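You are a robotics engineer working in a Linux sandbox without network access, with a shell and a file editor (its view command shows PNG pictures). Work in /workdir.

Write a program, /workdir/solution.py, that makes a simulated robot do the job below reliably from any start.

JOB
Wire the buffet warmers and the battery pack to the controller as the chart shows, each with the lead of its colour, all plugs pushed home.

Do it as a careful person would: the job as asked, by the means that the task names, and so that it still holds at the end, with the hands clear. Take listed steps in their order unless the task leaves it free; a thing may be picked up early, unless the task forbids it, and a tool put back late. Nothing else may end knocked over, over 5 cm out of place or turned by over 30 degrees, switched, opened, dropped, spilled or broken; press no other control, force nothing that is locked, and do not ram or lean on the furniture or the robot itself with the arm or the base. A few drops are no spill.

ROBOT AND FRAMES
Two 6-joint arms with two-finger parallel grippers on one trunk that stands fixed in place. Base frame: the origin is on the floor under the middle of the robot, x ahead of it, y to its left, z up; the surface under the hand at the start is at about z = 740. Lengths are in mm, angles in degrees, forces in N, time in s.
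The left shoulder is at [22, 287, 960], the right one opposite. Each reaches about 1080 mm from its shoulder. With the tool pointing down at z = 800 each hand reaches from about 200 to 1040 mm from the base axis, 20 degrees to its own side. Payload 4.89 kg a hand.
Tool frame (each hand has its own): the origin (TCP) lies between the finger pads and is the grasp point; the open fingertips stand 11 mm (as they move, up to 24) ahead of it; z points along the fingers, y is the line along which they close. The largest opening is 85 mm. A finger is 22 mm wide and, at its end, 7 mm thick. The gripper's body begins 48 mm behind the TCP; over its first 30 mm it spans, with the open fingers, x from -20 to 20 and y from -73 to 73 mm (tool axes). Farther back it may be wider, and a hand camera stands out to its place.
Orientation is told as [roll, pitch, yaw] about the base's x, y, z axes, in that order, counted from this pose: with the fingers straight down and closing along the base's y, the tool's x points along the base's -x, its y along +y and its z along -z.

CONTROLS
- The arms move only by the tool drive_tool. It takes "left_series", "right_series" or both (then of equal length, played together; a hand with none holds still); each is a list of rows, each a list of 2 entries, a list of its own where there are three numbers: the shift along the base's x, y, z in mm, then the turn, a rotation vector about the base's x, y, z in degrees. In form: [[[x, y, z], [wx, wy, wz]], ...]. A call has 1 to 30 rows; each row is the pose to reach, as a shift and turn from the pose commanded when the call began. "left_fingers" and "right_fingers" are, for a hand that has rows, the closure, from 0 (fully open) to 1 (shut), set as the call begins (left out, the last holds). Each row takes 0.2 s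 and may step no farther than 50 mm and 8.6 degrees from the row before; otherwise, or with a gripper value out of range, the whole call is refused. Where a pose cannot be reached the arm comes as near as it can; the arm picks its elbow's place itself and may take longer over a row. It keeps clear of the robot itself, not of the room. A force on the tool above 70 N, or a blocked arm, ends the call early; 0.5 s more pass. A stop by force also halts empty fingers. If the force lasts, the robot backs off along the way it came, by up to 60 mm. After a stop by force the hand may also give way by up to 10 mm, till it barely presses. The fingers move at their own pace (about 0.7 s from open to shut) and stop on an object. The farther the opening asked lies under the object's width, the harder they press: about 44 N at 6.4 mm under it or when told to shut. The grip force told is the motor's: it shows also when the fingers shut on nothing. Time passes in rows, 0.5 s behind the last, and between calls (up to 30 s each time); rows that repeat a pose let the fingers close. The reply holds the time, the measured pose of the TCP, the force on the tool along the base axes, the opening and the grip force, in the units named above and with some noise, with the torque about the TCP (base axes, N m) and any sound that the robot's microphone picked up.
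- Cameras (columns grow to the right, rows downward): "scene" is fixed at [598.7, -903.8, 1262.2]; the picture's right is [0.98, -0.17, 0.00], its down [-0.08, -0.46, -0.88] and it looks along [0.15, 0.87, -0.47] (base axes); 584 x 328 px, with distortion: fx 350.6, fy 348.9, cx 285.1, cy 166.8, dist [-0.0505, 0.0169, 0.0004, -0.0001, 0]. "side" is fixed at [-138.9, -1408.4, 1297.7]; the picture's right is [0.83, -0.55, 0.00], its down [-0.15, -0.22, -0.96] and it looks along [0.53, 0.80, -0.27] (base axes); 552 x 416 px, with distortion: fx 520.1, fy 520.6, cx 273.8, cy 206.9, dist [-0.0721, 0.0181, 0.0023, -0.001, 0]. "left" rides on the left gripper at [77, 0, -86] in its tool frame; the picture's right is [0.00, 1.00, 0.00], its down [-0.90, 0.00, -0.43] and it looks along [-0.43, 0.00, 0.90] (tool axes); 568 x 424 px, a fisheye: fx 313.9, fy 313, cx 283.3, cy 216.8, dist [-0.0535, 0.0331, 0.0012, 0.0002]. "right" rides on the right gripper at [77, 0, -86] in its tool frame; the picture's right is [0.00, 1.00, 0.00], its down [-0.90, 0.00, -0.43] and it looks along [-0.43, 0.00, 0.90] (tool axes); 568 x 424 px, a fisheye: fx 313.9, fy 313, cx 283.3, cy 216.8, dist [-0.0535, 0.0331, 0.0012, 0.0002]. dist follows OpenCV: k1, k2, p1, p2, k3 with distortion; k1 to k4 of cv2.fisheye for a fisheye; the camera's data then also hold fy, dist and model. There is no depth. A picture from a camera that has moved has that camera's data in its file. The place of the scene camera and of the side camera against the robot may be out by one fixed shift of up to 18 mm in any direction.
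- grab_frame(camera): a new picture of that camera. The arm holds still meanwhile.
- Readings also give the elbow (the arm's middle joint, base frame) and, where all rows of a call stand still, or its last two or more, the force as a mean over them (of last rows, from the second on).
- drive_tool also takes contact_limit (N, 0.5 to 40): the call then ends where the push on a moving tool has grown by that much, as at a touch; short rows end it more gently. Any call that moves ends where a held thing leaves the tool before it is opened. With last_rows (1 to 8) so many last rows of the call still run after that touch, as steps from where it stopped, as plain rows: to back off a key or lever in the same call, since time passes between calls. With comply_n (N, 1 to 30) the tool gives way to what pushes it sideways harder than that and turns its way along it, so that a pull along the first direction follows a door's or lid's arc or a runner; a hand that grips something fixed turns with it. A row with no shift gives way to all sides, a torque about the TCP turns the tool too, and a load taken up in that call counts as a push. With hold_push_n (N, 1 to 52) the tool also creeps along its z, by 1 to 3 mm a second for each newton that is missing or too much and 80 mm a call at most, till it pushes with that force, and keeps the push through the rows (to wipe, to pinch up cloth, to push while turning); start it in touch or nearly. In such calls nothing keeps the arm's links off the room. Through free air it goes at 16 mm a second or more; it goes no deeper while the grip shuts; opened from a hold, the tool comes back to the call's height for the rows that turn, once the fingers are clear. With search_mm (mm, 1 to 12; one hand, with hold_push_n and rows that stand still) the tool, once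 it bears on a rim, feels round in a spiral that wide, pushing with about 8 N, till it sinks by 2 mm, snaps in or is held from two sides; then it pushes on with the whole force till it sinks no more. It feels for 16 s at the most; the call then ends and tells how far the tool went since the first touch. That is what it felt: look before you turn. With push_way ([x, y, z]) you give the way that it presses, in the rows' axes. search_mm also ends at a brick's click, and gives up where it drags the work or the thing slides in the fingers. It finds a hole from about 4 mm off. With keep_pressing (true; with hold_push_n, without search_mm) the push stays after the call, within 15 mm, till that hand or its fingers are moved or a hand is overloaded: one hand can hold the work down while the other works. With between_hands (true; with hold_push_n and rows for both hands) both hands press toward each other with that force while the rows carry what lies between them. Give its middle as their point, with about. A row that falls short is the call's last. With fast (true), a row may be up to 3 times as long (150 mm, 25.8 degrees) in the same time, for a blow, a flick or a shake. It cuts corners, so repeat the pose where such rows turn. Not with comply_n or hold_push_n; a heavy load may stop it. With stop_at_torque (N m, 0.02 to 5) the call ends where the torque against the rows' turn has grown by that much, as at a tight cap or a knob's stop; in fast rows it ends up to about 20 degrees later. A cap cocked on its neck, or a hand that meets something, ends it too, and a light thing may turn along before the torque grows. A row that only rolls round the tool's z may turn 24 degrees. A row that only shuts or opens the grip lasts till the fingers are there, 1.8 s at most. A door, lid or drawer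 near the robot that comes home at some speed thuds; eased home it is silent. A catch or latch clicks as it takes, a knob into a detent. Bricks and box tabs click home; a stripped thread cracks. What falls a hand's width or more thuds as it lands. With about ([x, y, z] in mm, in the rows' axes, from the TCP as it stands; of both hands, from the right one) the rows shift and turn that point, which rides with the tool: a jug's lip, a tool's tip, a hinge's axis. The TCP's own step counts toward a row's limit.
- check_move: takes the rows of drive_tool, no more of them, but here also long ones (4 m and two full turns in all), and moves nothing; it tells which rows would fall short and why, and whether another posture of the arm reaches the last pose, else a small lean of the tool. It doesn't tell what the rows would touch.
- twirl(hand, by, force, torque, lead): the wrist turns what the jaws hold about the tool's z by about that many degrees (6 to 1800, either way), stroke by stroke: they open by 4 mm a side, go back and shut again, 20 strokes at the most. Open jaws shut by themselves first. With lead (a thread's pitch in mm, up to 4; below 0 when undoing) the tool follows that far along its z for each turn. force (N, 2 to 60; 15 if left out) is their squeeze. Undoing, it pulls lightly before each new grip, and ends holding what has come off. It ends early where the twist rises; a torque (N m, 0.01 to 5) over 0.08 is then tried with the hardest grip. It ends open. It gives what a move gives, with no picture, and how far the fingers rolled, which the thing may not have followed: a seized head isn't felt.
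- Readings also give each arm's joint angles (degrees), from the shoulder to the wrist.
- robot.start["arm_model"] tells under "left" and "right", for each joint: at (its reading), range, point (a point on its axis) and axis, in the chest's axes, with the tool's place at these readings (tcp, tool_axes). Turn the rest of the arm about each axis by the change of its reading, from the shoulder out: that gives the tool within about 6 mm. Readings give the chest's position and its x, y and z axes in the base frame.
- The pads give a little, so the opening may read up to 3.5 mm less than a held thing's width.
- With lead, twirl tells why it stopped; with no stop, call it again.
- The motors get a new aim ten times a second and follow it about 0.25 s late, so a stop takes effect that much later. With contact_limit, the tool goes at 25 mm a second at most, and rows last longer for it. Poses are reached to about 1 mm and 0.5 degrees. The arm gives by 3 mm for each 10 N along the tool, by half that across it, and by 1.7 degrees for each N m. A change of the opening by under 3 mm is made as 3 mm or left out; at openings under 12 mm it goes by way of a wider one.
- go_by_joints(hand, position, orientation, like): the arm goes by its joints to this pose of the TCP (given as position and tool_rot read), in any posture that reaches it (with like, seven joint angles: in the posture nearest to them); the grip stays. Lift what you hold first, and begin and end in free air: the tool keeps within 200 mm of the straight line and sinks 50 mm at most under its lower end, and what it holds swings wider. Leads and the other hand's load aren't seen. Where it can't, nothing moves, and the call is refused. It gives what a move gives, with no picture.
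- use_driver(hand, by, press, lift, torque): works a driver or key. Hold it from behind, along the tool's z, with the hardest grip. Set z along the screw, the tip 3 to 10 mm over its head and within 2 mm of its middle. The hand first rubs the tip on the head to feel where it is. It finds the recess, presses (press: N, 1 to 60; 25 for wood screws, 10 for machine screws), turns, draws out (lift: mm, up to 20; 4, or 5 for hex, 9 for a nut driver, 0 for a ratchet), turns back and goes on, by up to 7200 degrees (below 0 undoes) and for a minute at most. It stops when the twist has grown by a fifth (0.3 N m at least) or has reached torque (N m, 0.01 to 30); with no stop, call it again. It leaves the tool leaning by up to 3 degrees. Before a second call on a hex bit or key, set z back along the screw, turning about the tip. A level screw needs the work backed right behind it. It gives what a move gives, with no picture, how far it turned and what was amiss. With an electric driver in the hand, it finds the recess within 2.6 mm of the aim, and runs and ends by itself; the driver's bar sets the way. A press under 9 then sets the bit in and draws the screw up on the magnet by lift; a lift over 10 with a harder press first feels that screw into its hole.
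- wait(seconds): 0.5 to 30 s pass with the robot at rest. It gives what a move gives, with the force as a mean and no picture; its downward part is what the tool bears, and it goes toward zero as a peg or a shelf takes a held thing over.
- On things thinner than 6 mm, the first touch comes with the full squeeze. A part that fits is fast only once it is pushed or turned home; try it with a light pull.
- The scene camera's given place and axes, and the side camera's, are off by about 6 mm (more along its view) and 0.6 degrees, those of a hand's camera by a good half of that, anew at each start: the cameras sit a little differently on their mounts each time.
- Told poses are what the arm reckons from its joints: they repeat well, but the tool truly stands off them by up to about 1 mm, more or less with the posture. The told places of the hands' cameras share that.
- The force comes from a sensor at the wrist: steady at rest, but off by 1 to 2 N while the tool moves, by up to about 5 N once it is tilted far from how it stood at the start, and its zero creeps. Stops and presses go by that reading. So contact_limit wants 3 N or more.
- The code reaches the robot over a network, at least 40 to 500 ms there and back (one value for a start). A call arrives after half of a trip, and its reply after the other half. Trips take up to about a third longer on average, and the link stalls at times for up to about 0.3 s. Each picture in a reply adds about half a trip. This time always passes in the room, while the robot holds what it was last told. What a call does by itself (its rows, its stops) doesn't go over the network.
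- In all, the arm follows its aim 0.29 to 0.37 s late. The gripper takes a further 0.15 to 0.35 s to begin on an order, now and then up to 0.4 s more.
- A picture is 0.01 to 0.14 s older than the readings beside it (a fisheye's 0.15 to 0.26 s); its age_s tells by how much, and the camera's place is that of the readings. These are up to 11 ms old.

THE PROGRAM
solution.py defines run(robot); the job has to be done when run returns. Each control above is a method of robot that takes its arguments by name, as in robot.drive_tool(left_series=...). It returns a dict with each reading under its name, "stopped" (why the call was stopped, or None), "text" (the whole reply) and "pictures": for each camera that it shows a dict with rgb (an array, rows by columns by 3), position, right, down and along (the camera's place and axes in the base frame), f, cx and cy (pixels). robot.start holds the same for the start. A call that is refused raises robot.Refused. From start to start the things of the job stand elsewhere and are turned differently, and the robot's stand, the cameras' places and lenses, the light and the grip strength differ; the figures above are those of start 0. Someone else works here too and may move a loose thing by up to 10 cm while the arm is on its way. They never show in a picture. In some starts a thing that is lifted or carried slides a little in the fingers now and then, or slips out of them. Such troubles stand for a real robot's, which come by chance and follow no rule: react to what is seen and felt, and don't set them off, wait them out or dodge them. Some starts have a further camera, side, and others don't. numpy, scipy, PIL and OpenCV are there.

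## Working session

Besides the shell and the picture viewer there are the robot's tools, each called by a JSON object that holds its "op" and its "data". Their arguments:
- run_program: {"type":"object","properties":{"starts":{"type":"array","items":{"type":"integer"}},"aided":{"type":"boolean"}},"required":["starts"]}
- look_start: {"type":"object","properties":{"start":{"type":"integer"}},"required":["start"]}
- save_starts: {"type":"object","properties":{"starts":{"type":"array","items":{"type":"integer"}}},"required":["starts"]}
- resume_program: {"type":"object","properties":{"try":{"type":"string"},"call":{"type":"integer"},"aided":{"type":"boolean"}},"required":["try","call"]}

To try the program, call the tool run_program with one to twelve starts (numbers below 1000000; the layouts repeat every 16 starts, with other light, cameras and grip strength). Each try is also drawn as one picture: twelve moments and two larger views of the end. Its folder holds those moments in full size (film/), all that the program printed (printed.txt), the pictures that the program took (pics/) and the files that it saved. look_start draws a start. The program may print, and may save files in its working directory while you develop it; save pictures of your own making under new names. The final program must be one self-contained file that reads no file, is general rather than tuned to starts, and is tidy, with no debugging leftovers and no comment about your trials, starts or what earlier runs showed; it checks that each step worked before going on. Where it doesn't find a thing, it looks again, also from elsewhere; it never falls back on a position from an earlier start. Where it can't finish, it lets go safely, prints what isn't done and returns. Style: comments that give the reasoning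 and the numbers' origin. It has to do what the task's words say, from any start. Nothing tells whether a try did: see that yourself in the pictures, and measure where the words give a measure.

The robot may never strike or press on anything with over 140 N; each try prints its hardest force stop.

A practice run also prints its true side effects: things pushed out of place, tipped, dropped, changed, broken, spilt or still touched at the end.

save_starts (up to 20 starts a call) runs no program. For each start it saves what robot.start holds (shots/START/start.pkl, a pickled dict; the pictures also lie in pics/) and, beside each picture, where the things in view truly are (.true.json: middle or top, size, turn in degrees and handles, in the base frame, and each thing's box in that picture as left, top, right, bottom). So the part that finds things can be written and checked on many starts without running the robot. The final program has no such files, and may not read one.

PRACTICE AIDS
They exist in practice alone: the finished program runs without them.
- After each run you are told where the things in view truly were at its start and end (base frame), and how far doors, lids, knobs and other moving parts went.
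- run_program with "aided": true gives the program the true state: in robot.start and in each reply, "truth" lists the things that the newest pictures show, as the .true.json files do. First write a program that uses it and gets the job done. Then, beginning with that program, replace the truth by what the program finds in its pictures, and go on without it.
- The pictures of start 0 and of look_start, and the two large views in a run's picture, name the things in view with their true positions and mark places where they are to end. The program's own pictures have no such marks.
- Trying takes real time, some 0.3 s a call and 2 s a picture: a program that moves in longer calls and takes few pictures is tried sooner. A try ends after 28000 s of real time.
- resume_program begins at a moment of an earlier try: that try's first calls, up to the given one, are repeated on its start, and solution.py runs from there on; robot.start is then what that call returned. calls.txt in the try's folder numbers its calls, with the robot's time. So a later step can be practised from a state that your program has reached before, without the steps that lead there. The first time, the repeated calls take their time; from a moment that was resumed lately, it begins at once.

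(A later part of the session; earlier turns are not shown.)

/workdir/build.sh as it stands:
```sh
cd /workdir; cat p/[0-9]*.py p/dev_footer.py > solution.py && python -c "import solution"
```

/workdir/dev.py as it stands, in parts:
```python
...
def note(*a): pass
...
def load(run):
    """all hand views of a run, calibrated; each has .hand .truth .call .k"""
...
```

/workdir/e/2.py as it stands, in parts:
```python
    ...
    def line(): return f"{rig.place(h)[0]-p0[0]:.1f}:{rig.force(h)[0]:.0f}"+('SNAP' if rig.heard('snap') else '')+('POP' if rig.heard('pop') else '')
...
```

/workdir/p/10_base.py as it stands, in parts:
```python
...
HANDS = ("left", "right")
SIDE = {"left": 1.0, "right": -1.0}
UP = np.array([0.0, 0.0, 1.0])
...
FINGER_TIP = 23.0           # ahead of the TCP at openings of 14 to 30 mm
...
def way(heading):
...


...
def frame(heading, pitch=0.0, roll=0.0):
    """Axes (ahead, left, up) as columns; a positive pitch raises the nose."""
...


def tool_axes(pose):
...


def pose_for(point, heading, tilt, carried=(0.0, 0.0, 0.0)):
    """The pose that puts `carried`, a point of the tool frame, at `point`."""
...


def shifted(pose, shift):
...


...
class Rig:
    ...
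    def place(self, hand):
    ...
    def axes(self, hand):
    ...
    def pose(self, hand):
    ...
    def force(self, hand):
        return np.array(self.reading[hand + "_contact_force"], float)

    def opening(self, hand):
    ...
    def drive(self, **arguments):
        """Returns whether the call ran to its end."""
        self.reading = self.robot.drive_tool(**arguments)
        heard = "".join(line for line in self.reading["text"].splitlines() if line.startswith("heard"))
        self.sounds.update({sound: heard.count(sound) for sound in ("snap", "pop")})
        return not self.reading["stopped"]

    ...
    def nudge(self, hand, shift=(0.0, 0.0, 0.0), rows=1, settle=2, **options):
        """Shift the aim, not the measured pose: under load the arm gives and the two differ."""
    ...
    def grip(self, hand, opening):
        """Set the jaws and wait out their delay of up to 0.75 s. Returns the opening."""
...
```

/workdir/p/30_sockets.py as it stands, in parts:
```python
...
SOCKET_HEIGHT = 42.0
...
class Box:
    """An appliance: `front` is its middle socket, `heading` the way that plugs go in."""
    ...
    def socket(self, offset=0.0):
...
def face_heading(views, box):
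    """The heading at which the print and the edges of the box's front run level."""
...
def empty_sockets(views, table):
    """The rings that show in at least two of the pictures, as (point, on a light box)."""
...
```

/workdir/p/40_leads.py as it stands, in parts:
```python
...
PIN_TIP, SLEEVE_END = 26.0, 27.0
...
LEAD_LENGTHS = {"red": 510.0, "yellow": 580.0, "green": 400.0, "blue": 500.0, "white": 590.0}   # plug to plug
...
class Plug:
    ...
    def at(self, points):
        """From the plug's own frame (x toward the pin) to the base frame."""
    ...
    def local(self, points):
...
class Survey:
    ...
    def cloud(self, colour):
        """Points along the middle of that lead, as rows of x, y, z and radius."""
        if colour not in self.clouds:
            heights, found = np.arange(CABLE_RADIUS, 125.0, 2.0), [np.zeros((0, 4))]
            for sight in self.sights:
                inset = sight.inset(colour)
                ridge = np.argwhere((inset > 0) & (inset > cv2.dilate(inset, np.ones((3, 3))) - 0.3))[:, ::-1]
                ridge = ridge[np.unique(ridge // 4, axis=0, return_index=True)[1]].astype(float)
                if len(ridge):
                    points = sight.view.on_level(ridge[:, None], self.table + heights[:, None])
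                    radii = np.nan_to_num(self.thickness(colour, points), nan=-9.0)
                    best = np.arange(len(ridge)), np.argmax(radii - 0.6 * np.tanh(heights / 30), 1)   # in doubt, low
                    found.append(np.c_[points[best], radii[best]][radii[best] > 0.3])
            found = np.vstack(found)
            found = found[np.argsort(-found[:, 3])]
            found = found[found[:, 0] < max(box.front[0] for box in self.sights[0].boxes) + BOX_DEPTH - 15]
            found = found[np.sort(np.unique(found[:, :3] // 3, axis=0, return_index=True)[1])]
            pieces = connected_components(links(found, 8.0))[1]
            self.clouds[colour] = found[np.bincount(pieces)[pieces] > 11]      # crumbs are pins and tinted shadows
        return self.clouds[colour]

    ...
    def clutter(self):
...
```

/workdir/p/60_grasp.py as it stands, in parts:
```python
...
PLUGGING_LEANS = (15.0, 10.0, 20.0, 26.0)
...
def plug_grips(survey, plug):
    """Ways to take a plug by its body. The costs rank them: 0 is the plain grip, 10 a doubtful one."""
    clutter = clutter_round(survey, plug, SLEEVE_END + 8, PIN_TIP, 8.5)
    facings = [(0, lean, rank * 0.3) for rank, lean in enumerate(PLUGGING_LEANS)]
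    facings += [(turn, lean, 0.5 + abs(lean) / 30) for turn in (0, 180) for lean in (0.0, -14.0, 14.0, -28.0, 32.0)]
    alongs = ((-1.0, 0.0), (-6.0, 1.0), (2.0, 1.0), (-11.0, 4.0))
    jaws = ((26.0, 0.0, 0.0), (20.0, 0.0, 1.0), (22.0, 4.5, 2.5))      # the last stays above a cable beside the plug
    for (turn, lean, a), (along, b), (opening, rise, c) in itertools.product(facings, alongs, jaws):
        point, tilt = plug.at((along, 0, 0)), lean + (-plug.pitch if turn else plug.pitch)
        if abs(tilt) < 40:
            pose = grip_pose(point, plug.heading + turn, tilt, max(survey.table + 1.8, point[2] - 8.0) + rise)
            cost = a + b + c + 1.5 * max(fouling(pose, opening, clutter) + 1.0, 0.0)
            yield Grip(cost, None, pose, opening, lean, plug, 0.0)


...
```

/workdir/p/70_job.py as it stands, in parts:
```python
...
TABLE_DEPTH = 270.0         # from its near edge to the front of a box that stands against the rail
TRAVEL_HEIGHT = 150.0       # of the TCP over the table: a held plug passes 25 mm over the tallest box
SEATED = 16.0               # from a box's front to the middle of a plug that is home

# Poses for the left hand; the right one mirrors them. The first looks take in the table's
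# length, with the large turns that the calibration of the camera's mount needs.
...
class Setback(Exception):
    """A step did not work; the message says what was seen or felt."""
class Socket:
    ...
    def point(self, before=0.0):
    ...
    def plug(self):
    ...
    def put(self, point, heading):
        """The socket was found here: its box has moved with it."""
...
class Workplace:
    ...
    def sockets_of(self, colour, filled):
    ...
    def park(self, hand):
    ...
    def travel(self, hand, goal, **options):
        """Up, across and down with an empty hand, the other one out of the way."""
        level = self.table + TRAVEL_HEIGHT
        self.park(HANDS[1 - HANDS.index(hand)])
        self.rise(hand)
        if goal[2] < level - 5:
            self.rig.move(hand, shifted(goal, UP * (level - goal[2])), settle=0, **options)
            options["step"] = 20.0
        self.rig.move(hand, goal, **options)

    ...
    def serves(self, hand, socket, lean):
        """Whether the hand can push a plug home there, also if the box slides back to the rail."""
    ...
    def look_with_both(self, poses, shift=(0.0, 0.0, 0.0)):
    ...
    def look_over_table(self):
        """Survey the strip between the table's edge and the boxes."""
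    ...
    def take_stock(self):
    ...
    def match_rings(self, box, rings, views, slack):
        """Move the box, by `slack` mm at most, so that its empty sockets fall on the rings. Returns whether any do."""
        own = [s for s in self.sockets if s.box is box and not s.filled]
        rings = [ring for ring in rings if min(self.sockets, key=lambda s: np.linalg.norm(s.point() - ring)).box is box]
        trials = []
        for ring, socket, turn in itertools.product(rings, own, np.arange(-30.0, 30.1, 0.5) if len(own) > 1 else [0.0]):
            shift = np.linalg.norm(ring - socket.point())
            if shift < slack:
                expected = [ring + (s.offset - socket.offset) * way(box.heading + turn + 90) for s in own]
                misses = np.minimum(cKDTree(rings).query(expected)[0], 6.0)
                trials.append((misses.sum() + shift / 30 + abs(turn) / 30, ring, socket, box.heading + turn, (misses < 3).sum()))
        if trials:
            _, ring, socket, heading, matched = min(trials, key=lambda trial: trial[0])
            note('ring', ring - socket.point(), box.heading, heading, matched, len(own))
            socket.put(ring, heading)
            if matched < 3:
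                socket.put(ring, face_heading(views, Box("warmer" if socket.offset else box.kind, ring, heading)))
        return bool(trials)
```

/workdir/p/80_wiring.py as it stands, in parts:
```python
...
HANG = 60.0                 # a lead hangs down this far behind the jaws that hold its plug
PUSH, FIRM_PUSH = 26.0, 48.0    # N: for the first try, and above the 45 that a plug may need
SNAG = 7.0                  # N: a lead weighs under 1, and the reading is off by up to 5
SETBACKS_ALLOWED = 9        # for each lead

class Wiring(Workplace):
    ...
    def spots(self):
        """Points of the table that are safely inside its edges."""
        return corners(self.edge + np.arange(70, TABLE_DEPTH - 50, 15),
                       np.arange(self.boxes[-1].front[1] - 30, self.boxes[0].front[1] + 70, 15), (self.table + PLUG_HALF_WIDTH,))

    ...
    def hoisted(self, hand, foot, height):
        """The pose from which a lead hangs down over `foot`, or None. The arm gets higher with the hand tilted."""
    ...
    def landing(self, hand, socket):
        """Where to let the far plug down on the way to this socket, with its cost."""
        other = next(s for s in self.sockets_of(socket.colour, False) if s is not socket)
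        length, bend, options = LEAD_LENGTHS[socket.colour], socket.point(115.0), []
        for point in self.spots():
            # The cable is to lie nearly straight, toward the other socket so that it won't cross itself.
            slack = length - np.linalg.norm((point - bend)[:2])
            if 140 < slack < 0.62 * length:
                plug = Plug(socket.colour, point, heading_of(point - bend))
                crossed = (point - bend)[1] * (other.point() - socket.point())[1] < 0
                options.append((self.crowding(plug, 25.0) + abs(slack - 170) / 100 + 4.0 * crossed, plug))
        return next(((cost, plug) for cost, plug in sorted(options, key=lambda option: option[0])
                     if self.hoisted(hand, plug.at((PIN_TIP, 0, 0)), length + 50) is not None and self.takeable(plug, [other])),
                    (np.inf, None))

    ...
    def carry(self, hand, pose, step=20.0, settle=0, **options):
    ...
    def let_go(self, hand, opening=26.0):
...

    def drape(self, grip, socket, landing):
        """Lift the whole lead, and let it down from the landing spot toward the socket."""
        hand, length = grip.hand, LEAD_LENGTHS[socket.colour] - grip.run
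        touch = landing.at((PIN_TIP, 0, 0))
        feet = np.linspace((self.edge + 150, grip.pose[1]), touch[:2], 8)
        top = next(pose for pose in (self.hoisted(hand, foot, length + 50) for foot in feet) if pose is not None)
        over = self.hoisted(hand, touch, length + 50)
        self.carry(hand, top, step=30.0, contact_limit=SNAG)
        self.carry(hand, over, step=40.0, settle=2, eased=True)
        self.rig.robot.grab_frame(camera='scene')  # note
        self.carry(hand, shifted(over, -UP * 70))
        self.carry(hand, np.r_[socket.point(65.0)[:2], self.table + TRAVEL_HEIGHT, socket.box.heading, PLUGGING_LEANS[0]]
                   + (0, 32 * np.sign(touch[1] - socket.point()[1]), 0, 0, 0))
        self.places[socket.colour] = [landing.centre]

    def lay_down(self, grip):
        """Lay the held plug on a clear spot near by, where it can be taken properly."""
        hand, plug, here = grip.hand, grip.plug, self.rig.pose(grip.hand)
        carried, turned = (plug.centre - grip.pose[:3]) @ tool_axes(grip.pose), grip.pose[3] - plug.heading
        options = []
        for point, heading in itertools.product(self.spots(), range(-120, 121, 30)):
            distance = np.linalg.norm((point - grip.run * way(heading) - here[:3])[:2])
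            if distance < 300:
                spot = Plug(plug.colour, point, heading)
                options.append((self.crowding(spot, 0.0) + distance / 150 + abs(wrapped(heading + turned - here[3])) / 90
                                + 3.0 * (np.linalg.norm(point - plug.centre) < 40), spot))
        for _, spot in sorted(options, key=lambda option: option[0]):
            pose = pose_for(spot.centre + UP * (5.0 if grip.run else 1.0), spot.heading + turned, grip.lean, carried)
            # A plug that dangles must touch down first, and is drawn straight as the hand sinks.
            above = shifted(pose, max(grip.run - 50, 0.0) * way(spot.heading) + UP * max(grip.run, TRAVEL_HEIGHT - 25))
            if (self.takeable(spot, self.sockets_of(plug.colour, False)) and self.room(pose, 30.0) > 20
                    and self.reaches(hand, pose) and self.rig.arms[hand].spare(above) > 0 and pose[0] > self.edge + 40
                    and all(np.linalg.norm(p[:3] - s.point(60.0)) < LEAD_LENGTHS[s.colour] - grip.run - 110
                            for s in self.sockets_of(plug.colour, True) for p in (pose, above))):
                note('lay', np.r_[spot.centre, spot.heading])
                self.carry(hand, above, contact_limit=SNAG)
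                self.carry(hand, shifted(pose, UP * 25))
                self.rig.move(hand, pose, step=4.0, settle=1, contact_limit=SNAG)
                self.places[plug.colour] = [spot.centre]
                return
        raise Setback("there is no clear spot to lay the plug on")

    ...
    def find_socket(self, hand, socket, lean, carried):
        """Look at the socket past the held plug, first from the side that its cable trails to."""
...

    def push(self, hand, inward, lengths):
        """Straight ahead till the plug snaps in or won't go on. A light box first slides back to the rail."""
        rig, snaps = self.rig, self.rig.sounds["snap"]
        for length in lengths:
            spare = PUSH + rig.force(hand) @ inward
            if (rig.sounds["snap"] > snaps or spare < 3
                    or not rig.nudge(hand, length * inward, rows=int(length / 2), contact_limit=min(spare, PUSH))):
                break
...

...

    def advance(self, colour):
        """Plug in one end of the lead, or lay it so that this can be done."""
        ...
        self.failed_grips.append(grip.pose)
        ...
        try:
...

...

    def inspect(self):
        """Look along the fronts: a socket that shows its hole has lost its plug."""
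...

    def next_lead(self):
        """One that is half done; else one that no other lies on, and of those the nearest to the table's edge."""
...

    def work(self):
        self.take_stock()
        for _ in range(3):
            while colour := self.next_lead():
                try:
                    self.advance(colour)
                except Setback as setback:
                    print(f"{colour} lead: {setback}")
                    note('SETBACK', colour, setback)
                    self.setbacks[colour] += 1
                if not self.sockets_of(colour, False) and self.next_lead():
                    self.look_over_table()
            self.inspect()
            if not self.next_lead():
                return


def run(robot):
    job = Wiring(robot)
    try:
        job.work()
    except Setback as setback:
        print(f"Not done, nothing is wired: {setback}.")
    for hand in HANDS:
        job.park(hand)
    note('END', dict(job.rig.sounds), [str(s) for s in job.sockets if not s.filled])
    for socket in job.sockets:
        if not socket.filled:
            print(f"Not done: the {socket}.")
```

```bash
cd /workdir && python3 - <<'E'
import pickle
c=pickle.load(open('runs/015_start0/calls.pkl','rb'))
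print(c[47][2].keys()); print(c[47][2]['text'][:600]); print(c[50][2]['text'][-500:]); print([k for k in c[50][2]])
import glob,numpy as np
for d in sorted(glob.glob('runs/*/calls.pkl')):
    c=pickle.load(open(d,'rb')); last={}
    for k,(n,kw,L) in enumerate(c):
        for t in L.get('truth',[]):
            if 'plug' not in t['name'] and 'lead' not in t['name'] and 'centre' in t:
                p=np.array(t['centre'])
                if t['name'] in last and np.linalg.norm(p-last[t['name']])>12: print(d,k,t['name'],last[t['name']],p)
                last[t['name']]=p
E
cat t14.py
```

```text
dict_keys(['stopped', 'text', 'taken', 'truth', 'pictures'])
taken
25.0, 801.7]
right_tool_rot: [-0.3, -13.0, 0.1]
right_contact_force: [-16.9, -1.3, 1.2]
right_mean force: [-16.33, -1.25, 0.83]
right_wrist_torque: [-0.08, 0.13, -0.1]
right_gripper_width: 14.0
right_grasp_force: 44.0
right_joint angles: [21.5, 69.2, 0.0, 34.8, 116.0, 95.0, 20.9]
right_elbow: [427.0, -268.1, 1111.0]
right joints allow a turn about the tool's z of: [150.0, -190.0]
chest position: [-0.4, 0.2, 959.9]
chest axes: [[1.0, 0.0, 0.0004], [0.0, 1.0, 0.0], [-0.0004, 0.0, 1.0]]
heard: snap
['stopped', 'text', 't', 'left_position', 'left_tool_rot', 'left_contact_force', 'left_mean force', 'left_wrist_torque', 'left_gripper_width', 'left_grasp_force', 'left_joint angles', 'left_elbow', 'right_position', 'right_tool_rot', 'right_contact_force', 'right_mean force', 'right_wrist_torque', 'right_gripper_width', 'right_grasp_force', 'right_joint angles', 'right_elbow', "right joints allow a turn about the tool's z of", 'chest position', 'chest axes', 'heard', 'truth', 'pictures']
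runs/012_start0/calls.pkl 261 syrup warmer [ 919. -216.  781.] [ 961. -215.  781.]
runs/012_start0/calls.pkl 311 battery pack [ 897. -487.  791.] [ 954. -475.  791.]
runs/012_start0/calls.pkl 365 egg warmer [ 919. -354.  781.] [ 961. -358.  781.]
runs/015_start2/calls.pkl 151 warmer controller [961.  81. 784.] [947.  85. 784.]
from dev import *
for run in LOC[:5]:
    V,c,r=load(run); B=boxes_of(run,V); J=job_of(c,B)
    t0=time.time(); J.note_leads(V[4:14]); print(run,[len(J.places[c]) for c in COLOURS],J.next_lead(),round(time.time()-t0))
    for i,col in enumerate(('yellow','blue','white','red','green')):
        t0=time.time(); S=J.survey(V[16+4*i:19+4*i]); P=S.plugs(col); t1=time.time(); g,s,d,L=J.plan(col,S,P,[p.centre for p in P])
        print(' ',s,g.hand,round(g.cost,1),g.pose,g.opening,g.run,d,L.centre[:2],round(L.heading),J.hoisted(g.hand,L.centre,LEAD_LENGTHS[col]+50)[4],'%.1f %.1f'%(t1-t0,time.time()-t1))
```

```bash
cd /workdir && python3 - <<'E'
import pickle,glob
from collections import Counter
C=Counter()
for d in sorted(glob.glob('runs/*/calls.pkl')):
    for n,kw,L in pickle.load(open(d,'rb')):
        if 'heard' in L: C[repr(L['heard'])]+=1
print(C)
E
python3 - <<'E'
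import re
def sub(f,a,b):
    s=open(f).read(); assert s.count(a)==1,(f,a,s.count(a)); open(f,'w').write(s.replace(a,b))
f='/workdir/p/40_leads.py'
sub(f,"""            self.clouds[colour] = found[np.bincount(pieces)[pieces] > 11]      # crumbs are pins and tinted shadows""",
"""            crumbs = (np.bincount(pieces)[pieces] < 12) & (found[:, 3] < 5.0)       # pins and tinted shadows
            self.clouds[colour] = found[~crumbs]""")
f='/workdir/p/70_job.py'
sub(f,"""            socket.put(ring, heading)
            if matched < 3:
                socket.put(ring, face_heading(views, Box("warmer" if socket.offset else box.kind, ring, heading)))
""","""            moved = np.linalg.norm(ring - socket.point()) > 6
            socket.put(ring, heading)
            if moved and matched < 2:
                socket.put(ring, face_heading(views, box))
""")
f='/workdir/p/60_grasp.py'
sub(f,"""    facings = [(0, lean""","""    # A plug that isn't flat shifts as it is gripped, and a cable across its tail comes up with it.
    tail = plug.local(clutter[:, :3])
    tail = tail[(abs(tail[:, 1]) < 12) & (tail[:, 0] < 0) & (tail[:, 2] > 0), 0]
    awkward = abs(plug.pitch) / 15 + abs(plug.roll) / 45 + (tail.max(initial=-60.0) + 60) / 15
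    facings = [(0, lean""")
sub(f,"cost = a + b + c + 1.5","cost = awkward + a + b + c + 1.5")
E
```

```text
Counter({"'snap'": 48, "'pop'": 9, "'thud'": 1})
```

```bash
cd /workdir && python3 - <<'E'
def sub(f,a,b):
    s=open(f).read(); assert s.count(a)==1,(f,a,s.count(a)); open(f,'w').write(s.replace(a,b))
def between(f,a,z,b):
    s=open(f).read(); i=s.index(a); j=s.index(z,i) if z else len(s); open(f,'w').write(s[:i]+b+s[j:])
open('/workdir/ed.py','w').write('''def sub(f,a,b):
    s=open(f).read(); assert s.count(a)==1,(f,a,s.count(a)); open(f,'w').write(s.replace(a,b))
def between(f,a,z,b):
    s=open(f).read(); i=s.index(a); j=s.index(z,i) if z else len(s); open(f,'w').write(s[:i]+b+s[j:])
B,C,S,L,H,G,J,W=['/workdir/p/'+n+'.py' for n in '10_base 20_colour 30_sockets 40_leads 50_chart 60_grasp 70_job 80_wiring'.split()]
''')
f='/workdir/p/10_base.py'
sub(f,"""        heard = "".join(line for line in self.reading["text"].splitlines() if line.startswith("heard"))
        self.sounds.update({sound: heard.count(sound) for sound in ("snap", "pop")})
""","""        self.sounds.update({sound: str(self.reading.get("heard")).count(sound) for sound in ("snap", "pop")})
""")
sub(f,"""np.array(self.reading[hand + "_contact_force"], float)""","""np.array(self.reading.get(hand + "_mean force") or self.reading[hand + "_contact_force"], float)""")
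f='/workdir/p/70_job.py'
sub(f,"""            options["step"] = 20.0
""","""            options.update(step=20.0, contact_limit=BUMP)
""")
sub(f,"""SEATED = 16.0               # from a box's front to the middle of a plug that is home
""","""SEATED = 16.0               # from a box's front to the middle of a plug that is home
SNAG, BUMP = 7.0, 12.0      # N that end a move: a lead weighs under 1, and the reading is off by up to 5
""")
f='/workdir/p/80_wiring.py'
between(f,'PUSH, FIRM_PUSH =','SETBACKS_ALLOWED',"""CLEAR = 100.0               # the hand goes this much higher than a lead is long, so that it passes over wired ones
PUSH, FIRM_PUSH = 26.0, 38.0    # N: twice what such a plug takes, and about what the jaws can pass on
""")
sub(f,"self.boxes[-1].front[1] - 30, self.boxes[0].front[1] + 70, 15)","self.boxes[-1].front[1] + 10, self.boxes[0].front[1] + 50, 15)")
sub(f,"plug.at((PIN_TIP, 0, 0)), length + 50) is not None","plug.at((PIN_TIP + 10, 0, 0)), length + CLEAR) is not None")
between(f,'    def drape','    def lay_down','''    def drape(self, grip, socket, landing):
        """Lift the whole lead, and let it down from the landing spot toward the socket."""
        hand, height = grip.hand, LEAD_LENGTHS[socket.colour] - grip.run + CLEAR
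        foot = landing.at((PIN_TIP + 10, 0, 0))
        poses = [self.hoisted(hand, point, height) for point in np.linspace((self.edge + 150, grip.pose[1]), foot[:2], 8)]
        self.carry(hand, next(pose for pose in poses if pose is not None), step=30.0, contact_limit=SNAG)
        self.carry(hand, poses[-1], step=40.0, eased=True)
        self.carry(hand, shifted(poses[-1], -UP * 35), settle=2)
        self.rig.robot.grab_frame(camera='scene')  # note
        # The hand is under way when the pin touches down, so the plug tips over with its cable toward the socket.
        before = socket.point(65.0) + (0.0, 32 * np.sign(foot[1] - socket.point()[1]), TRAVEL_HEIGHT - SOCKET_HEIGHT)
        self.carry(hand, pose_for(before, socket.box.heading, PLUGGING_LEANS[0]))
        self.places[socket.colour] = [landing.centre]

''')
sub(f,"""3.0 * (np.linalg.norm(point - plug.centre) < 40), spot))""","""3.0 * any(np.linalg.norm(point - place) < 60 for place in self.places[plug.colour]), spot))""")
sub(f,"""                self.carry(hand, shifted(pose, UP * 25))
""","""                self.carry(hand, shifted(pose, UP * 15), contact_limit=BUMP)
""")
between(f,'    def push(','    def advance','''    def push(self, hand, inward, force, travel):
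        """Straight ahead till the plug snaps in or won't go on. Returns whether it snapped."""
        rig, snaps = self.rig, self.rig.sounds["snap"]
        for length in np.diff(np.r_[0.0, np.arange(20.0, travel - 4, 10.0), travel]):
            spare = force + rig.force(hand) @ inward
            if (rig.sounds["snap"] > snaps or spare < 3
                    or not rig.nudge(hand, length * inward, rows=int(length / 2), contact_limit=min(spare, force))):
                break
        if rig.sounds["snap"] > snaps and not rig.reading["stopped"] and -rig.force(hand) @ inward < 15:
            rig.nudge(hand, 3.0 * inward, rows=2)       # the snap comes 1.5 mm before the plug bottoms
        note('PUSH', rig.sounds["snap"] > snaps, rig.force(hand))
        self.ease(hand)
        return rig.sounds["snap"] > snaps

    def ease(self, hand):
        """Take the load off the arm, which gives by 0.3 mm for each newton, so that it won't spring on."""
        self.rig.nudge(hand, 0.3 * self.rig.force(hand) * (1, 1, 0))

    def wedged(self, hand, inward):
        """A light pull: the socket grips a pin that is more than half way in."""
        self.rig.nudge(hand, -3.5 * inward, settle=3)
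        return self.rig.force(hand) @ inward > 4.5

    def straighten(self, hand, socket, carried):
        """Pulling a wedged plug out would drag the box along. Let the socket set it straight, and take it anew."""
        rig = self.rig
        self.ease(hand)
        rig.grip(hand, 20.0)
        rise = (socket.point() - rig.place(hand) - rig.axes(hand) @ carried)[2]
        rig.nudge(hand, rise * UP - 1.5 * way(socket.box.heading))
        if rig.grip(hand, 0.0) < 10:
            raise Setback("the plug fell out of the socket")

    def plug_in(self, grip, socket):
        """Returns whether the socket holds the plug; if not, it is drawn back and still in the jaws.

        The hole catches a pin that is 2 mm off, and the plug goes home only within 4 degrees.
        What the jaws leave open is its height and pitch, so later tries feel for the hole and vary the pitch.
        """
        rig, hand = self.rig, grip.hand
        lean = grip.pose[4] - grip.plug.pitch
        carried, tip = (grip.plug.at([(0, 0, 0), (PIN_TIP, 0, 0)]) - grip.pose[:3]) @ tool_axes(grip.pose) * (1, 0, 1)
        for pitch in (0.0, 4.0, -6.0):
            self.find_socket(hand, socket, lean, carried)
            heading, inward = socket.box.heading, way(socket.box.heading)
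            self.carry(hand, pose_for(socket.point(20.0) + 20 * UP, heading, lean + pitch, tip), contact_limit=BUMP)
            self.carry(hand, pose_for(socket.point(5.0), heading, lean + pitch, tip), step=8.0, settle=1)
            snaps = rig.sounds["snap"]
            if pitch:
                rig.nudge(hand, settle=4, hold_push_n=10.0, push_way=inward.tolist(), search_mm=7.0)
            for force in (PUSH, PUSH, FIRM_PUSH):
                if socket.filled:
                    socket.filled = False
                    self.straighten(hand, socket, carried)
                # A box is hardly harder to slide than a plug to push in; then the rail behind it holds it.
                travel = max(self.edge + TABLE_DEPTH - rig.place(hand)[0], 0.0) + 30.0
                home = rig.sounds["snap"] > snaps
                home = self.push(hand, inward, force, 6.0 if home else travel) or home
                note('PUSHED', socket, bool(pitch), home, (rig.place(hand) + rig.axes(hand) @ carried - socket.point(SEATED)) @ frame(heading), rig.force(hand))
                socket.filled = home or self.wedged(hand, inward)
                if home or not socket.filled:
                    break
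            reached = rig.place(hand) + rig.axes(hand) @ tip - (PIN_TIP - SEATED) * inward
            if socket.filled:
                socket.put(reached, heading)
                return True
            socket.put(socket.point(-max((reached - socket.point()) @ inward + 8, 0.0)), heading)
            self.carry(hand, shifted(rig.pose(hand), -25 * inward), step=5.0)
        self.carry(hand, shifted(rig.pose(hand), 85 * UP - 20 * inward))
        return False

    def press_again(self, socket):
        """Feel whether the plug is still there, and push it home."""
        rig, heading = self.rig, socket.box.heading
        hands = sorted(HANDS, key=lambda hand: -SIDE[hand] * socket.point()[1])
        hand, lean = max(itertools.product(hands, PLUGGING_LEANS), key=lambda choice: self.serves(choice[0], socket, choice[1]))
        self.travel(hand, pose_for(socket.point(SEATED + 4), heading, lean, (0, 0, FINGER_TIP - 3)), opening=30.0)
        if rig.grip(hand, 0.0) > 10:
            self.push(hand, way(heading), PUSH, 14.0)
        elif rig.place(hand)[2] < socket.point()[2] + FINGER_TIP + 2:
            socket.filled = False
        note('PRESSED', socket, rig.opening(hand), dict(rig.sounds))
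        self.let_go(hand)

''')
between(f,'    def inspect(','    def next_lead','''    def unheard(self):
        """How many of the plugs that are in have not been heard to snap, or have popped since."""
        return sum(socket.filled for socket in self.sockets) - self.rig.sounds["snap"] + self.rig.sounds["pop"]

    def inspect(self):
        """A socket that shows its hole has lost its plug. One that is only loose must be found by pressing."""
        middle = (self.boxes[0].front[1] + self.boxes[-1].front[1]) / 2
        views = self.look_with_both([(90, y, 190, 0, 32) for y in (140, 290, 440)], (self.edge, middle, self.table))
        for ring, _ in empty_sockets(views["left"] + views["right"], self.table):
            min(self.sockets, key=lambda s: np.linalg.norm(s.point() - ring)).filled = False
            note('EMPTY', ring)
        for socket in self.sockets:
            if socket.filled and self.unheard() > 0:
                self.press_again(socket)

''')
between(f,'    def work(',None,'''    def work(self):
        self.take_stock()
        for _ in range(3):
            while colour := self.next_lead():
                try:
                    self.advance(colour)
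                except (Setback, self.rig.robot.Refused, ValueError, LookupError) as setback:
                    print(f"{colour} lead: {setback}")
                    note('SETBACK', colour, setback if isinstance(setback, Setback) else _tb.format_exc())
                    self.setbacks[colour] += 1
                if not self.sockets_of(colour, False) and self.next_lead():
                    self.look_over_table()
            self.inspect()
            if not self.next_lead():
                return


def run(robot):
    job = Wiring(robot)
    try:
        job.work()
    except Setback as setback:
        print(f"Not done, nothing is wired: {setback}.")
    for hand in HANDS:
        job.park(hand)
    note('END', dict(job.rig.sounds), [str(s) for s in job.sockets if not s.filled])
    for socket in job.sockets:
        if not socket.filled:
            print(f"Not done: the {socket}.")
    if job.unheard() > 0:
        print(f"Not sure: {job.unheard()} of the plugs were not heard to snap home.")
''')
E
sed -i 's/LEAD_LENGTHS\[col\]+50/LEAD_LENGTHS[col]+100/' t14.py; sed -i 's/LOC\[:5\]/LOC/' t14.py; python3 t14.py
```

```text
010_start13 [2, 2, 2, 2, 2] green 3
  yellow plug in the warmer right 1.2 [761.3  63.4 767.  -65.1  17.6] 26.0 0.0 True [709.6  48.2] 84 60.0 0.4 0.5
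  blue plug in the controller left 2.7 [695.8 222.1 773.2 -92.   15.3] 22.0 0.0 True [709.6 378.2] 95 30.0 0.3 0.5
  white plug in the battery right 0.1 [755.3 -76.9 766.7  63.5  13.5] 26.0 0.0 True [ 709.6 -101.8] 85 45.0 0.3 0.5
  red plug in the controller right 1.1 [ 674.5 -301.7  766.8   53.1   14.4] 20.0 0.0 True [709.6 243.2] 96 75.0 0.3 0.5
  green plug in the warmer right 0.0 [654.4 -11.3 766.9  65.5  15.5] 26.0 0.0 True [679.6  18.2] 97 30.0 0.4 0.5
011_start2 [2, 2, 2, 2, 2] blue 4
  yellow plug in the warmer right 2.2 [802.6  46.5 766.9 -61.9  15.2] 26.0 0.0 True [714.4 135. ] 93 75.0 0.3 0.6
  blue plug in the controller left 0.1 [701.8 239.8 766.9 -63.   15.5] 26.0 0.0 True [744.4 465. ] 98 30.0 0.4 0.7
  white plug in the battery right 1.5 [ 807.6 -132.6  765.   104.8    1.1] 26.0 0.0 False [759.4 -75. ] 83 60.0 0.4 0.7
  red plug in the controller left 1.0 [ 700.2 -210.3  766.8  115.9  -13.8] 26.0 0.0 False [744.4 465. ] 97 30.0 0.5 0.6
  green plug in the warmer right 1.6 [807.7 103.8 766.9  63.   15.9] 26.0 0.0 True [699.4  75. ] 113 30.0 0.4 0.5
011_start5 [2, 2, 2, 2, 2] blue 4
  yellow plug in the warmer right 0.2 [782.5 -33.3 766.7 -72.9  13.2] 26.0 0.0 True [709.4  41.3] 90 60.0 0.4 0.8
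  blue plug in the controller left 0.3 [641.9 177.4 766.9 -72.6  16.1] 26.0 0.0 True [709.4 371.3] 95 30.0 0.3 0.7
  white plug in the controller right 2.2 [ 773.4 -114.9  766.7  106.1  -13.2] 26.0 0.0 False [ 694.4 -498.7] -96 30.0 0.4 0.5
  red plug in the controller right 0.0 [ 660.1 -265.5  766.8  116.4   14.7] 26.0 0.0 True [664.4 281.3] 105 75.0 0.4 0.6
  green plug in the warmer right 0.0 [649.4 -97.1 766.9  72.   15.2] 26.0 0.0 True [679.4  -3.7] 93 30.0 0.4 0.7
011_start14 [2, 2, 2, 2, 2] red 4
  yellow plug in the warmer right 0.3 [795.4  29.2 766.8 -81.3  13.8] 26.0 0.0 True [804.1  10.9] 80 75.0 0.4 0.7
  blue plug in the controller left 1.3 [794.1 282.7 767.  -85.   16.3] 26.0 0.0 True [759.1 475.9] 95 30.0 0.4 0.6
  white plug in the battery right 0.1 [801.6 -91.5 766.8  75.2  14. ] 26.0 0.0 True [774.1 -79.1] 83 60.0 0.4 0.7
  red plug in the controller left 4.7 [ 683.5 -211.   763.8   71.6    0. ] 18.0 62.16196642280208 False [759.1 460.9] 94 30.0 0.4 1.1
  green plug in the warmer right 3.2 [775.2 113.3 767.3 114.9  28.2] 26.0 0.0 True [699.1  85.9] 112 30.0 0.4 0.5
011_start19 [2, 2, 2, 2, 2] blue 4
  yellow plug in the controller left 1.0 [729.9 150.  767.1 -82.   18.1] 26.0 0.0 True [ 679.8 -216.2] -96 75.0 0.5 0.5
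  blue plug in the controller left 0.1 [627.8 199.6 766.8 -94.   14.5] 26.0 0.0 True [649.8 428.8] 100 30.0 0.4 0.6
  white plug in the battery right 0.1 [742.4  -2.  767.   66.7  16.5] 26.0 0.0 True [724.8 -36.2] 91 60.0 0.4 0.6
  red plug in the controller right 0.1 [ 699.7 -235.3  766.8  106.7   14.8] 26.0 0.0 True [ 709.8 -231.2] -89 30.0 0.4 0.5
  green plug in the warmer right 0.1 [621.3 -27.4 766.9  77.2  15.4] 26.0 0.0 True [649.8  38.8] 101 30.0 0.4 0.6
011_start22 [2, 2, 2, 2, 2] green 4
  yellow plug in the warmer right 0.1 [ 756.5 -101.6  766.9  -79.8   15.7] 26.0 0.0 True [760.3 -31.4] 90 60.0 0.4 0.7
  blue plug in the controller left 2.1 [ 706.8   88.   767.3 -108.8   25. ] 26.0 0.0 True [760.3 328.6] 95 30.0 0.3 0.6
  white plug in the battery right 0.0 [ 806.4 -266.1  766.8   69.6   14.8] 26.0 0.0 True [ 805.3 -196.4] 87 60.0 0.4 0.4
  red plug in the controller right 0.2 [ 727.1 -310.5  766.8  100.2   14.4] 26.0 0.0 True [700.3 253.6] 107 75.0 0.4 0.6
  green plug in the warmer right 0.0 [ 706.2 -129.3  766.9   90.4   15.2] 26.0 0.0 True [ 700.3 -106.4] 116 30.0 0.4 0.5
011_start24 [2, 2, 2, 2, 2] blue 4
  yellow plug in the warmer right 0.5 [748.5  16.4 764.9  56.6  -0.3] 26.0 0.0 False [724.9  69.3] 88 60.0 0.5 0.6
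  blue plug in the controller left 0.1 [685.7 160.8 766.8 -88.2  14.4] 26.0 0.0 True [709.9 429.3] 90 30.0 0.4 0.6
  white plug in the battery right 1.1 [ 753.7 -116.7  767.    71.9   16.5] 26.0 0.0 True [ 739.9 -110.7] 89 45.0 0.4 0.6
  red plug in the controller right 1.1 [ 746.9 -262.5  767.3   88.4   25.6] 26.0 0.0 True [649.9 294.3] 105 75.0 0.4 0.6
  green plug in the warmer right 0.1 [663.8  30.  766.8 106.4  14.4] 26.0 0.0 True [679.9  39.3] 100 30.0 0.4 0.5
011_start27 [2, 2, 2, 2, 2] red 3
  yellow plug in the controller right 0.1 [ 799.8 -121.2  766.8  -81.    14.1] 26.0 0.0 True [ 729.4 -477.3] -98 45.0 0.4 0.7
  blue plug in the controller left 1.1 [ 696.3  161.5  766.9 -102.5   15.5] 26.0 0.0 True [759.4 332.7] 94 30.0 0.3 0.5
  white plug in the controller right 1.2 [ 778.3 -266.6  767.   100.7   17. ] 26.0 0.0 True [ 759.4 -537.3] -94 45.0 0.4 0.6
  red plug in the controller right 0.1 [ 664.9 -346.7  766.9   70.1   15. ] 26.0 0.0 True [759.4 197.7] 96 75.0 0.4 0.5
  green plug in the warmer right 1.2 [750.7  66.9 766.8  84.3  14.8] 20.0 0.0 True [699.4 -72.3] 102 30.0 0.4 0.5
011_start31 [2, 2, 2, 2, 2] blue 4
  yellow plug in the warmer right 0.6 [ 767.7   78.6  764.9 -106.5    0.6] 26.0 0.0 False [760.2  88.7] 88 75.0 0.4 0.7
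  blue plug in the controller left 0.1 [ 709.5  158.5  766.9 -103.2   15.9] 26.0 0.0 True [745.2 433.7] 97 30.0 0.4 0.7
  white plug in the battery right 1.0 [ 767.1 -142.1  767.    97.8   16.3] 26.0 0.0 True [730.2  -1.3] 94 60.0 0.4 0.6
  red plug in the controller left 0.6 [ 688.5 -221.8  764.9   77.3   -0.5] 26.0 0.0 False [745.2 418.7] 97 30.0 0.4 0.6
  green plug in the warmer right 0.1 [792.2 -46.9 766.9  65.9  15.3] 26.0 0.0 True [760.2 -16.3] 87 30.0 0.4 0.5
```

```bash
cd /workdir && sh build.sh
```

```text
(no output)
```

{"op": "run_program", "data": {"starts": [45,46,37,40], "aided": true}}

```text
start 45: the program ran to its end; ended at 874 s after 374 calls; force stops 0; side effects: none; picture: runs/019_start45/film.png
truly, at the start (base frame, mm): red lead middle [575.0, -396.0, 734.0]; red plug middle [645.0, -270.0, 748.0], turned -127.0 degrees; red plug middle [678.0, -296.0, 747.0], turned -52.0 degrees; blue lead middle [682.0, 360.0, 744.0]; blue plug middle [666.0, 216.0, 747.0], turned -105.0 degrees; blue plug middle [696.0, 217.0, 751.0], turned 24.0 degrees; yellow lead middle [713.0, 217.0, 743.0]; yellow plug middle [765.0, 59.0, 747.0], turned 84.0 degrees; yellow plug middle [803.0, 76.0, 747.0], turned 126.0 degrees; green lead middle [591.0, -102.0, 742.0]; green plug middle [619.0, 12.0, 747.0], turned -112.0 degrees; green plug middle [657.0, -5.0, 747.0], turned -22.0 degrees; white lead middle [666.0, -211.0, 743.0]; white plug middle [720.0, -52.0, 747.0], turned 84.0 degrees; white plug middle [758.0, -71.0, 747.0], turned 72.0 degrees
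truly, at the end (base frame, mm): red lead middle [702.0, 174.0, 759.0]; red plug middle [802.0, 333.0, 782.0], turned -55.0 degrees; red plug middle [836.0, 25.0, 782.0], turned 58.0 degrees; blue lead middle [698.0, 148.0, 774.0]; blue plug middle [834.0, 70.0, 782.0], turned -101.0 degrees; blue plug middle [835.0, 188.0, 782.0], turned 106.0 degrees; yellow lead middle [694.0, -200.0, 774.0]; yellow plug middle [767.0, -359.0, 782.0], turned -91.0 degrees; yellow plug middle [836.0, -20.0, 782.0], turned 136.0 degrees; green lead middle [727.0, -138.0, 768.0]; green plug middle [822.0, -229.0, 782.0], turned 28.0 degrees; green plug middle [836.0, -65.0, 782.0], turned 90.0 degrees; white lead middle [687.0, -288.0, 774.0]; white plug middle [835.0, -110.0, 782.0], turned -10.0 degrees; white plug middle [771.0, -502.0, 782.0], turned 155.0 degrees; battery pack middle [846.0, -496.0, 791.0], turned -85.0 degrees
yellow lead: the hand was held up on its way
yellow lead: the plug had to be laid down for a better grip

start 46: the program ran to its end; ended at 1333 s after 545 calls; force stops 0; side effects: none; picture: runs/019_start46/film.png
truly, at the start (base frame, mm): red lead middle [675.0, -292.0, 744.0]; red plug middle [705.0, -144.0, 747.0], turned 48.0 degrees; red plug middle [718.0, -165.0, 747.0], turned -83.0 degrees; blue lead middle [762.0, 418.0, 743.0]; blue plug middle [754.0, 273.0, 747.0], turned 80.0 degrees; blue plug middle [795.0, 276.0, 747.0], turned 91.0 degrees; yellow lead middle [754.0, 185.0, 743.0]; yellow plug middle [756.0, 18.0, 747.0], turned 97.0 degrees; yellow plug middle [797.0, 24.0, 747.0], turned 126.0 degrees; green lead middle [735.0, 15.0, 745.0]; green plug middle [730.0, 111.0, 747.0], turned 86.0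 degrees; green plug middle [769.0, 128.0, 747.0], turned -141.0 degrees; white lead middle [750.0, -239.0, 743.0]; white plug middle [804.0, -86.0, 747.0], turned -171.0 degrees; white plug middle [844.0, -97.0, 747.0], turned 65.0 degrees; egg warmer middle [928.0, -269.0, 781.0], turned -84.0 degrees
truly, at the end (base frame, mm): red lead middle [784.0, 261.0, 763.0]; red plug middle [869.0, 434.0, 782.0], turned -86.0 degrees; red plug middle [886.0, 125.0, 782.0], turned 155.0 degrees; blue lead middle [746.0, 225.0, 759.0]; blue plug middle [886.0, 169.0, 782.0], turned 141.0 degrees; blue plug middle [886.0, 288.0, 782.0], turned -77.0 degrees; yellow lead middle [849.0, -87.0, 777.0]; yellow plug middle [886.0, 79.0, 782.0], turned 90.0 degrees; yellow plug middle [866.0, -274.0, 781.0], turned 4.0 degrees; green lead middle [791.0, -57.0, 773.0]; green plug middle [886.0, -128.0, 781.0], turned 39.0 degrees; green plug middle [886.0, 35.0, 782.0], turned -150.0 degrees; white lead middle [769.0, -194.0, 762.0]; white plug middle [885.0, -394.0, 781.0], turned 13.0 degrees; white plug middle [885.0, -10.0, 782.0], turned -47.0 degrees
red lead: the plug had to be laid down for a better grip
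yellow lead: the fingers met something on their way down
yellow lead: the jaws closed on 8.8 mm
white lead: the plug had to be laid down for a better grip
yellow lead: the fingers met something on their way down
yellow lead: the hand was held up on its way

start 37: the program ran to its end; ended at 1081 s after 443 calls; force stops 0; side effects: none; picture: runs/019_start37/film.png
truly, at the start (base frame, mm): red lead middle [737.0, -380.0, 743.0]; red plug middle [657.0, -259.0, 747.0], turned 95.0 degrees; red plug middle [695.0, -241.0, 747.0], turned 136.0 degrees; blue lead middle [621.0, 316.0, 743.0]; blue plug middle [644.0, 173.0, 747.0], turned -135.0 degrees; blue plug middle [684.0, 185.0, 747.0], turned -72.0 degrees; yellow lead middle [717.0, 116.0, 743.0]; yellow plug middle [744.0, -49.0, 747.0], turned -59.0 degrees; yellow plug middle [785.0, -37.0, 747.0], turned -74.0 degrees; green lead middle [656.0, -189.0, 743.0]; green plug middle [651.0, -91.0, 747.0], turned 127.0 degrees; green plug middle [691.0, -104.0, 747.0], turned -39.0 degrees; white lead middle [828.0, -245.0, 787.0]; white plug middle [775.0, -118.0, 747.0], turned 6.0 degrees; white plug middle [815.0, -106.0, 747.0], turned 138.0 degrees
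truly, at the end (base frame, mm): red lead middle [702.0, 172.0, 764.0]; red plug middle [836.0, 25.0, 782.0], turned 83.0 degrees; red plug middle [792.0, 327.0, 782.0], turned 89.0 degrees; blue lead middle [688.0, 123.0, 756.0]; blue plug middle [836.0, 70.0, 782.0], turned 152.0 degrees; blue plug middle [819.0, 181.0, 781.0], turned -172.0 degrees; yellow lead middle [685.0, -187.0, 754.0]; yellow plug middle [809.0, -371.0, 782.0], turned -165.0 degrees; yellow plug middle [836.0, -20.0, 782.0], turned -174.0 degrees; green lead middle [743.0, -112.0, 788.0]; green plug middle [795.0, -221.0, 783.0], turned 114.0 degrees; green plug middle [835.0, -65.0, 782.0], turned -50.0 degrees; white lead middle [746.0, -301.0, 777.0]; white plug middle [836.0, -110.0, 782.0], turned 90.0 degrees; white plug middle [810.0, -507.0, 782.0], turned -101.0 degrees
yellow lead: the hand was held up on its way
white lead: the hand was held up on its way
white lead: the hand was held up on its way
white lead: the hand was held up on its way

start 40: the program ran to its end; ended at 1016 s after 430 calls; force stops 0; side effects: none; picture: runs/019_start40/film.png
truly, at the start (base frame, mm): red lead middle [724.0, -395.0, 743.0]; red plug middle [705.0, -251.0, 747.0], turned 95.0 degrees; red plug middle [747.0, -251.0, 747.0], turned 114.0 degrees; blue lead middle [662.0, 299.0, 743.0]; blue plug middle [644.0, 154.0, 747.0], turned 78.0 degrees; blue plug middle [686.0, 155.0, 747.0], turned 82.0 degrees; yellow lead middle [791.0, 162.0, 743.0]; yellow plug middle [748.0, 16.0, 747.0], turned 2.0 degrees; yellow plug middle [784.0, -7.0, 747.0], turned 79.0 degrees; green lead middle [667.0, -83.0, 743.0]; green plug middle [622.0, 24.0, 747.0], turned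 122.0 degrees; green plug middle [662.0, 36.0, 747.0], turned 110.0 degrees; white lead middle [682.0, -259.0, 744.0]; white plug middle [716.0, -97.0, 747.0], turned -108.0 degrees; white plug middle [756.0, -110.0, 747.0], turned 74.0 degrees; milk warmer middle [881.0, 244.0, 781.0], turned -81.0 degrees
truly, at the end (base frame, mm): red lead middle [715.0, 212.0, 771.0]; red plug middle [819.0, 386.0, 782.0], turned -88.0 degrees; red plug middle [835.0, 68.0, 782.0], turned 81.0 degrees; blue lead middle [689.0, 157.0, 764.0]; blue plug middle [807.0, 232.0, 782.0], turned -81.0 degrees; blue plug middle [836.0, 113.0, 782.0], turned -127.0 degrees; yellow lead middle [700.0, -172.0, 772.0]; yellow plug middle [808.0, -341.0, 782.0], turned 58.0 degrees; yellow plug middle [835.0, 23.0, 782.0], turned 45.0 degrees; green lead middle [720.0, -96.0, 761.0]; green plug middle [835.0, -22.0, 782.0], turned -25.0 degrees; green plug middle [820.0, -185.0, 782.0], turned -172.0 degrees; white lead middle [703.0, -258.0, 755.0]; white plug middle [836.0, -68.0, 782.0], turned 21.0 degrees; white plug middle [835.0, -451.0, 782.0], turned -90.0 degrees
red lead: the plug had to be laid down for a better grip
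red lead: the jaws closed on 18.8 mm
red lead: the jaws closed on 18.8 mm
red lead: the plug had to be laid down for a better grip
red lead: the plug had to be laid down for a better grip
red lead: the plug had to be laid down for a better grip
```

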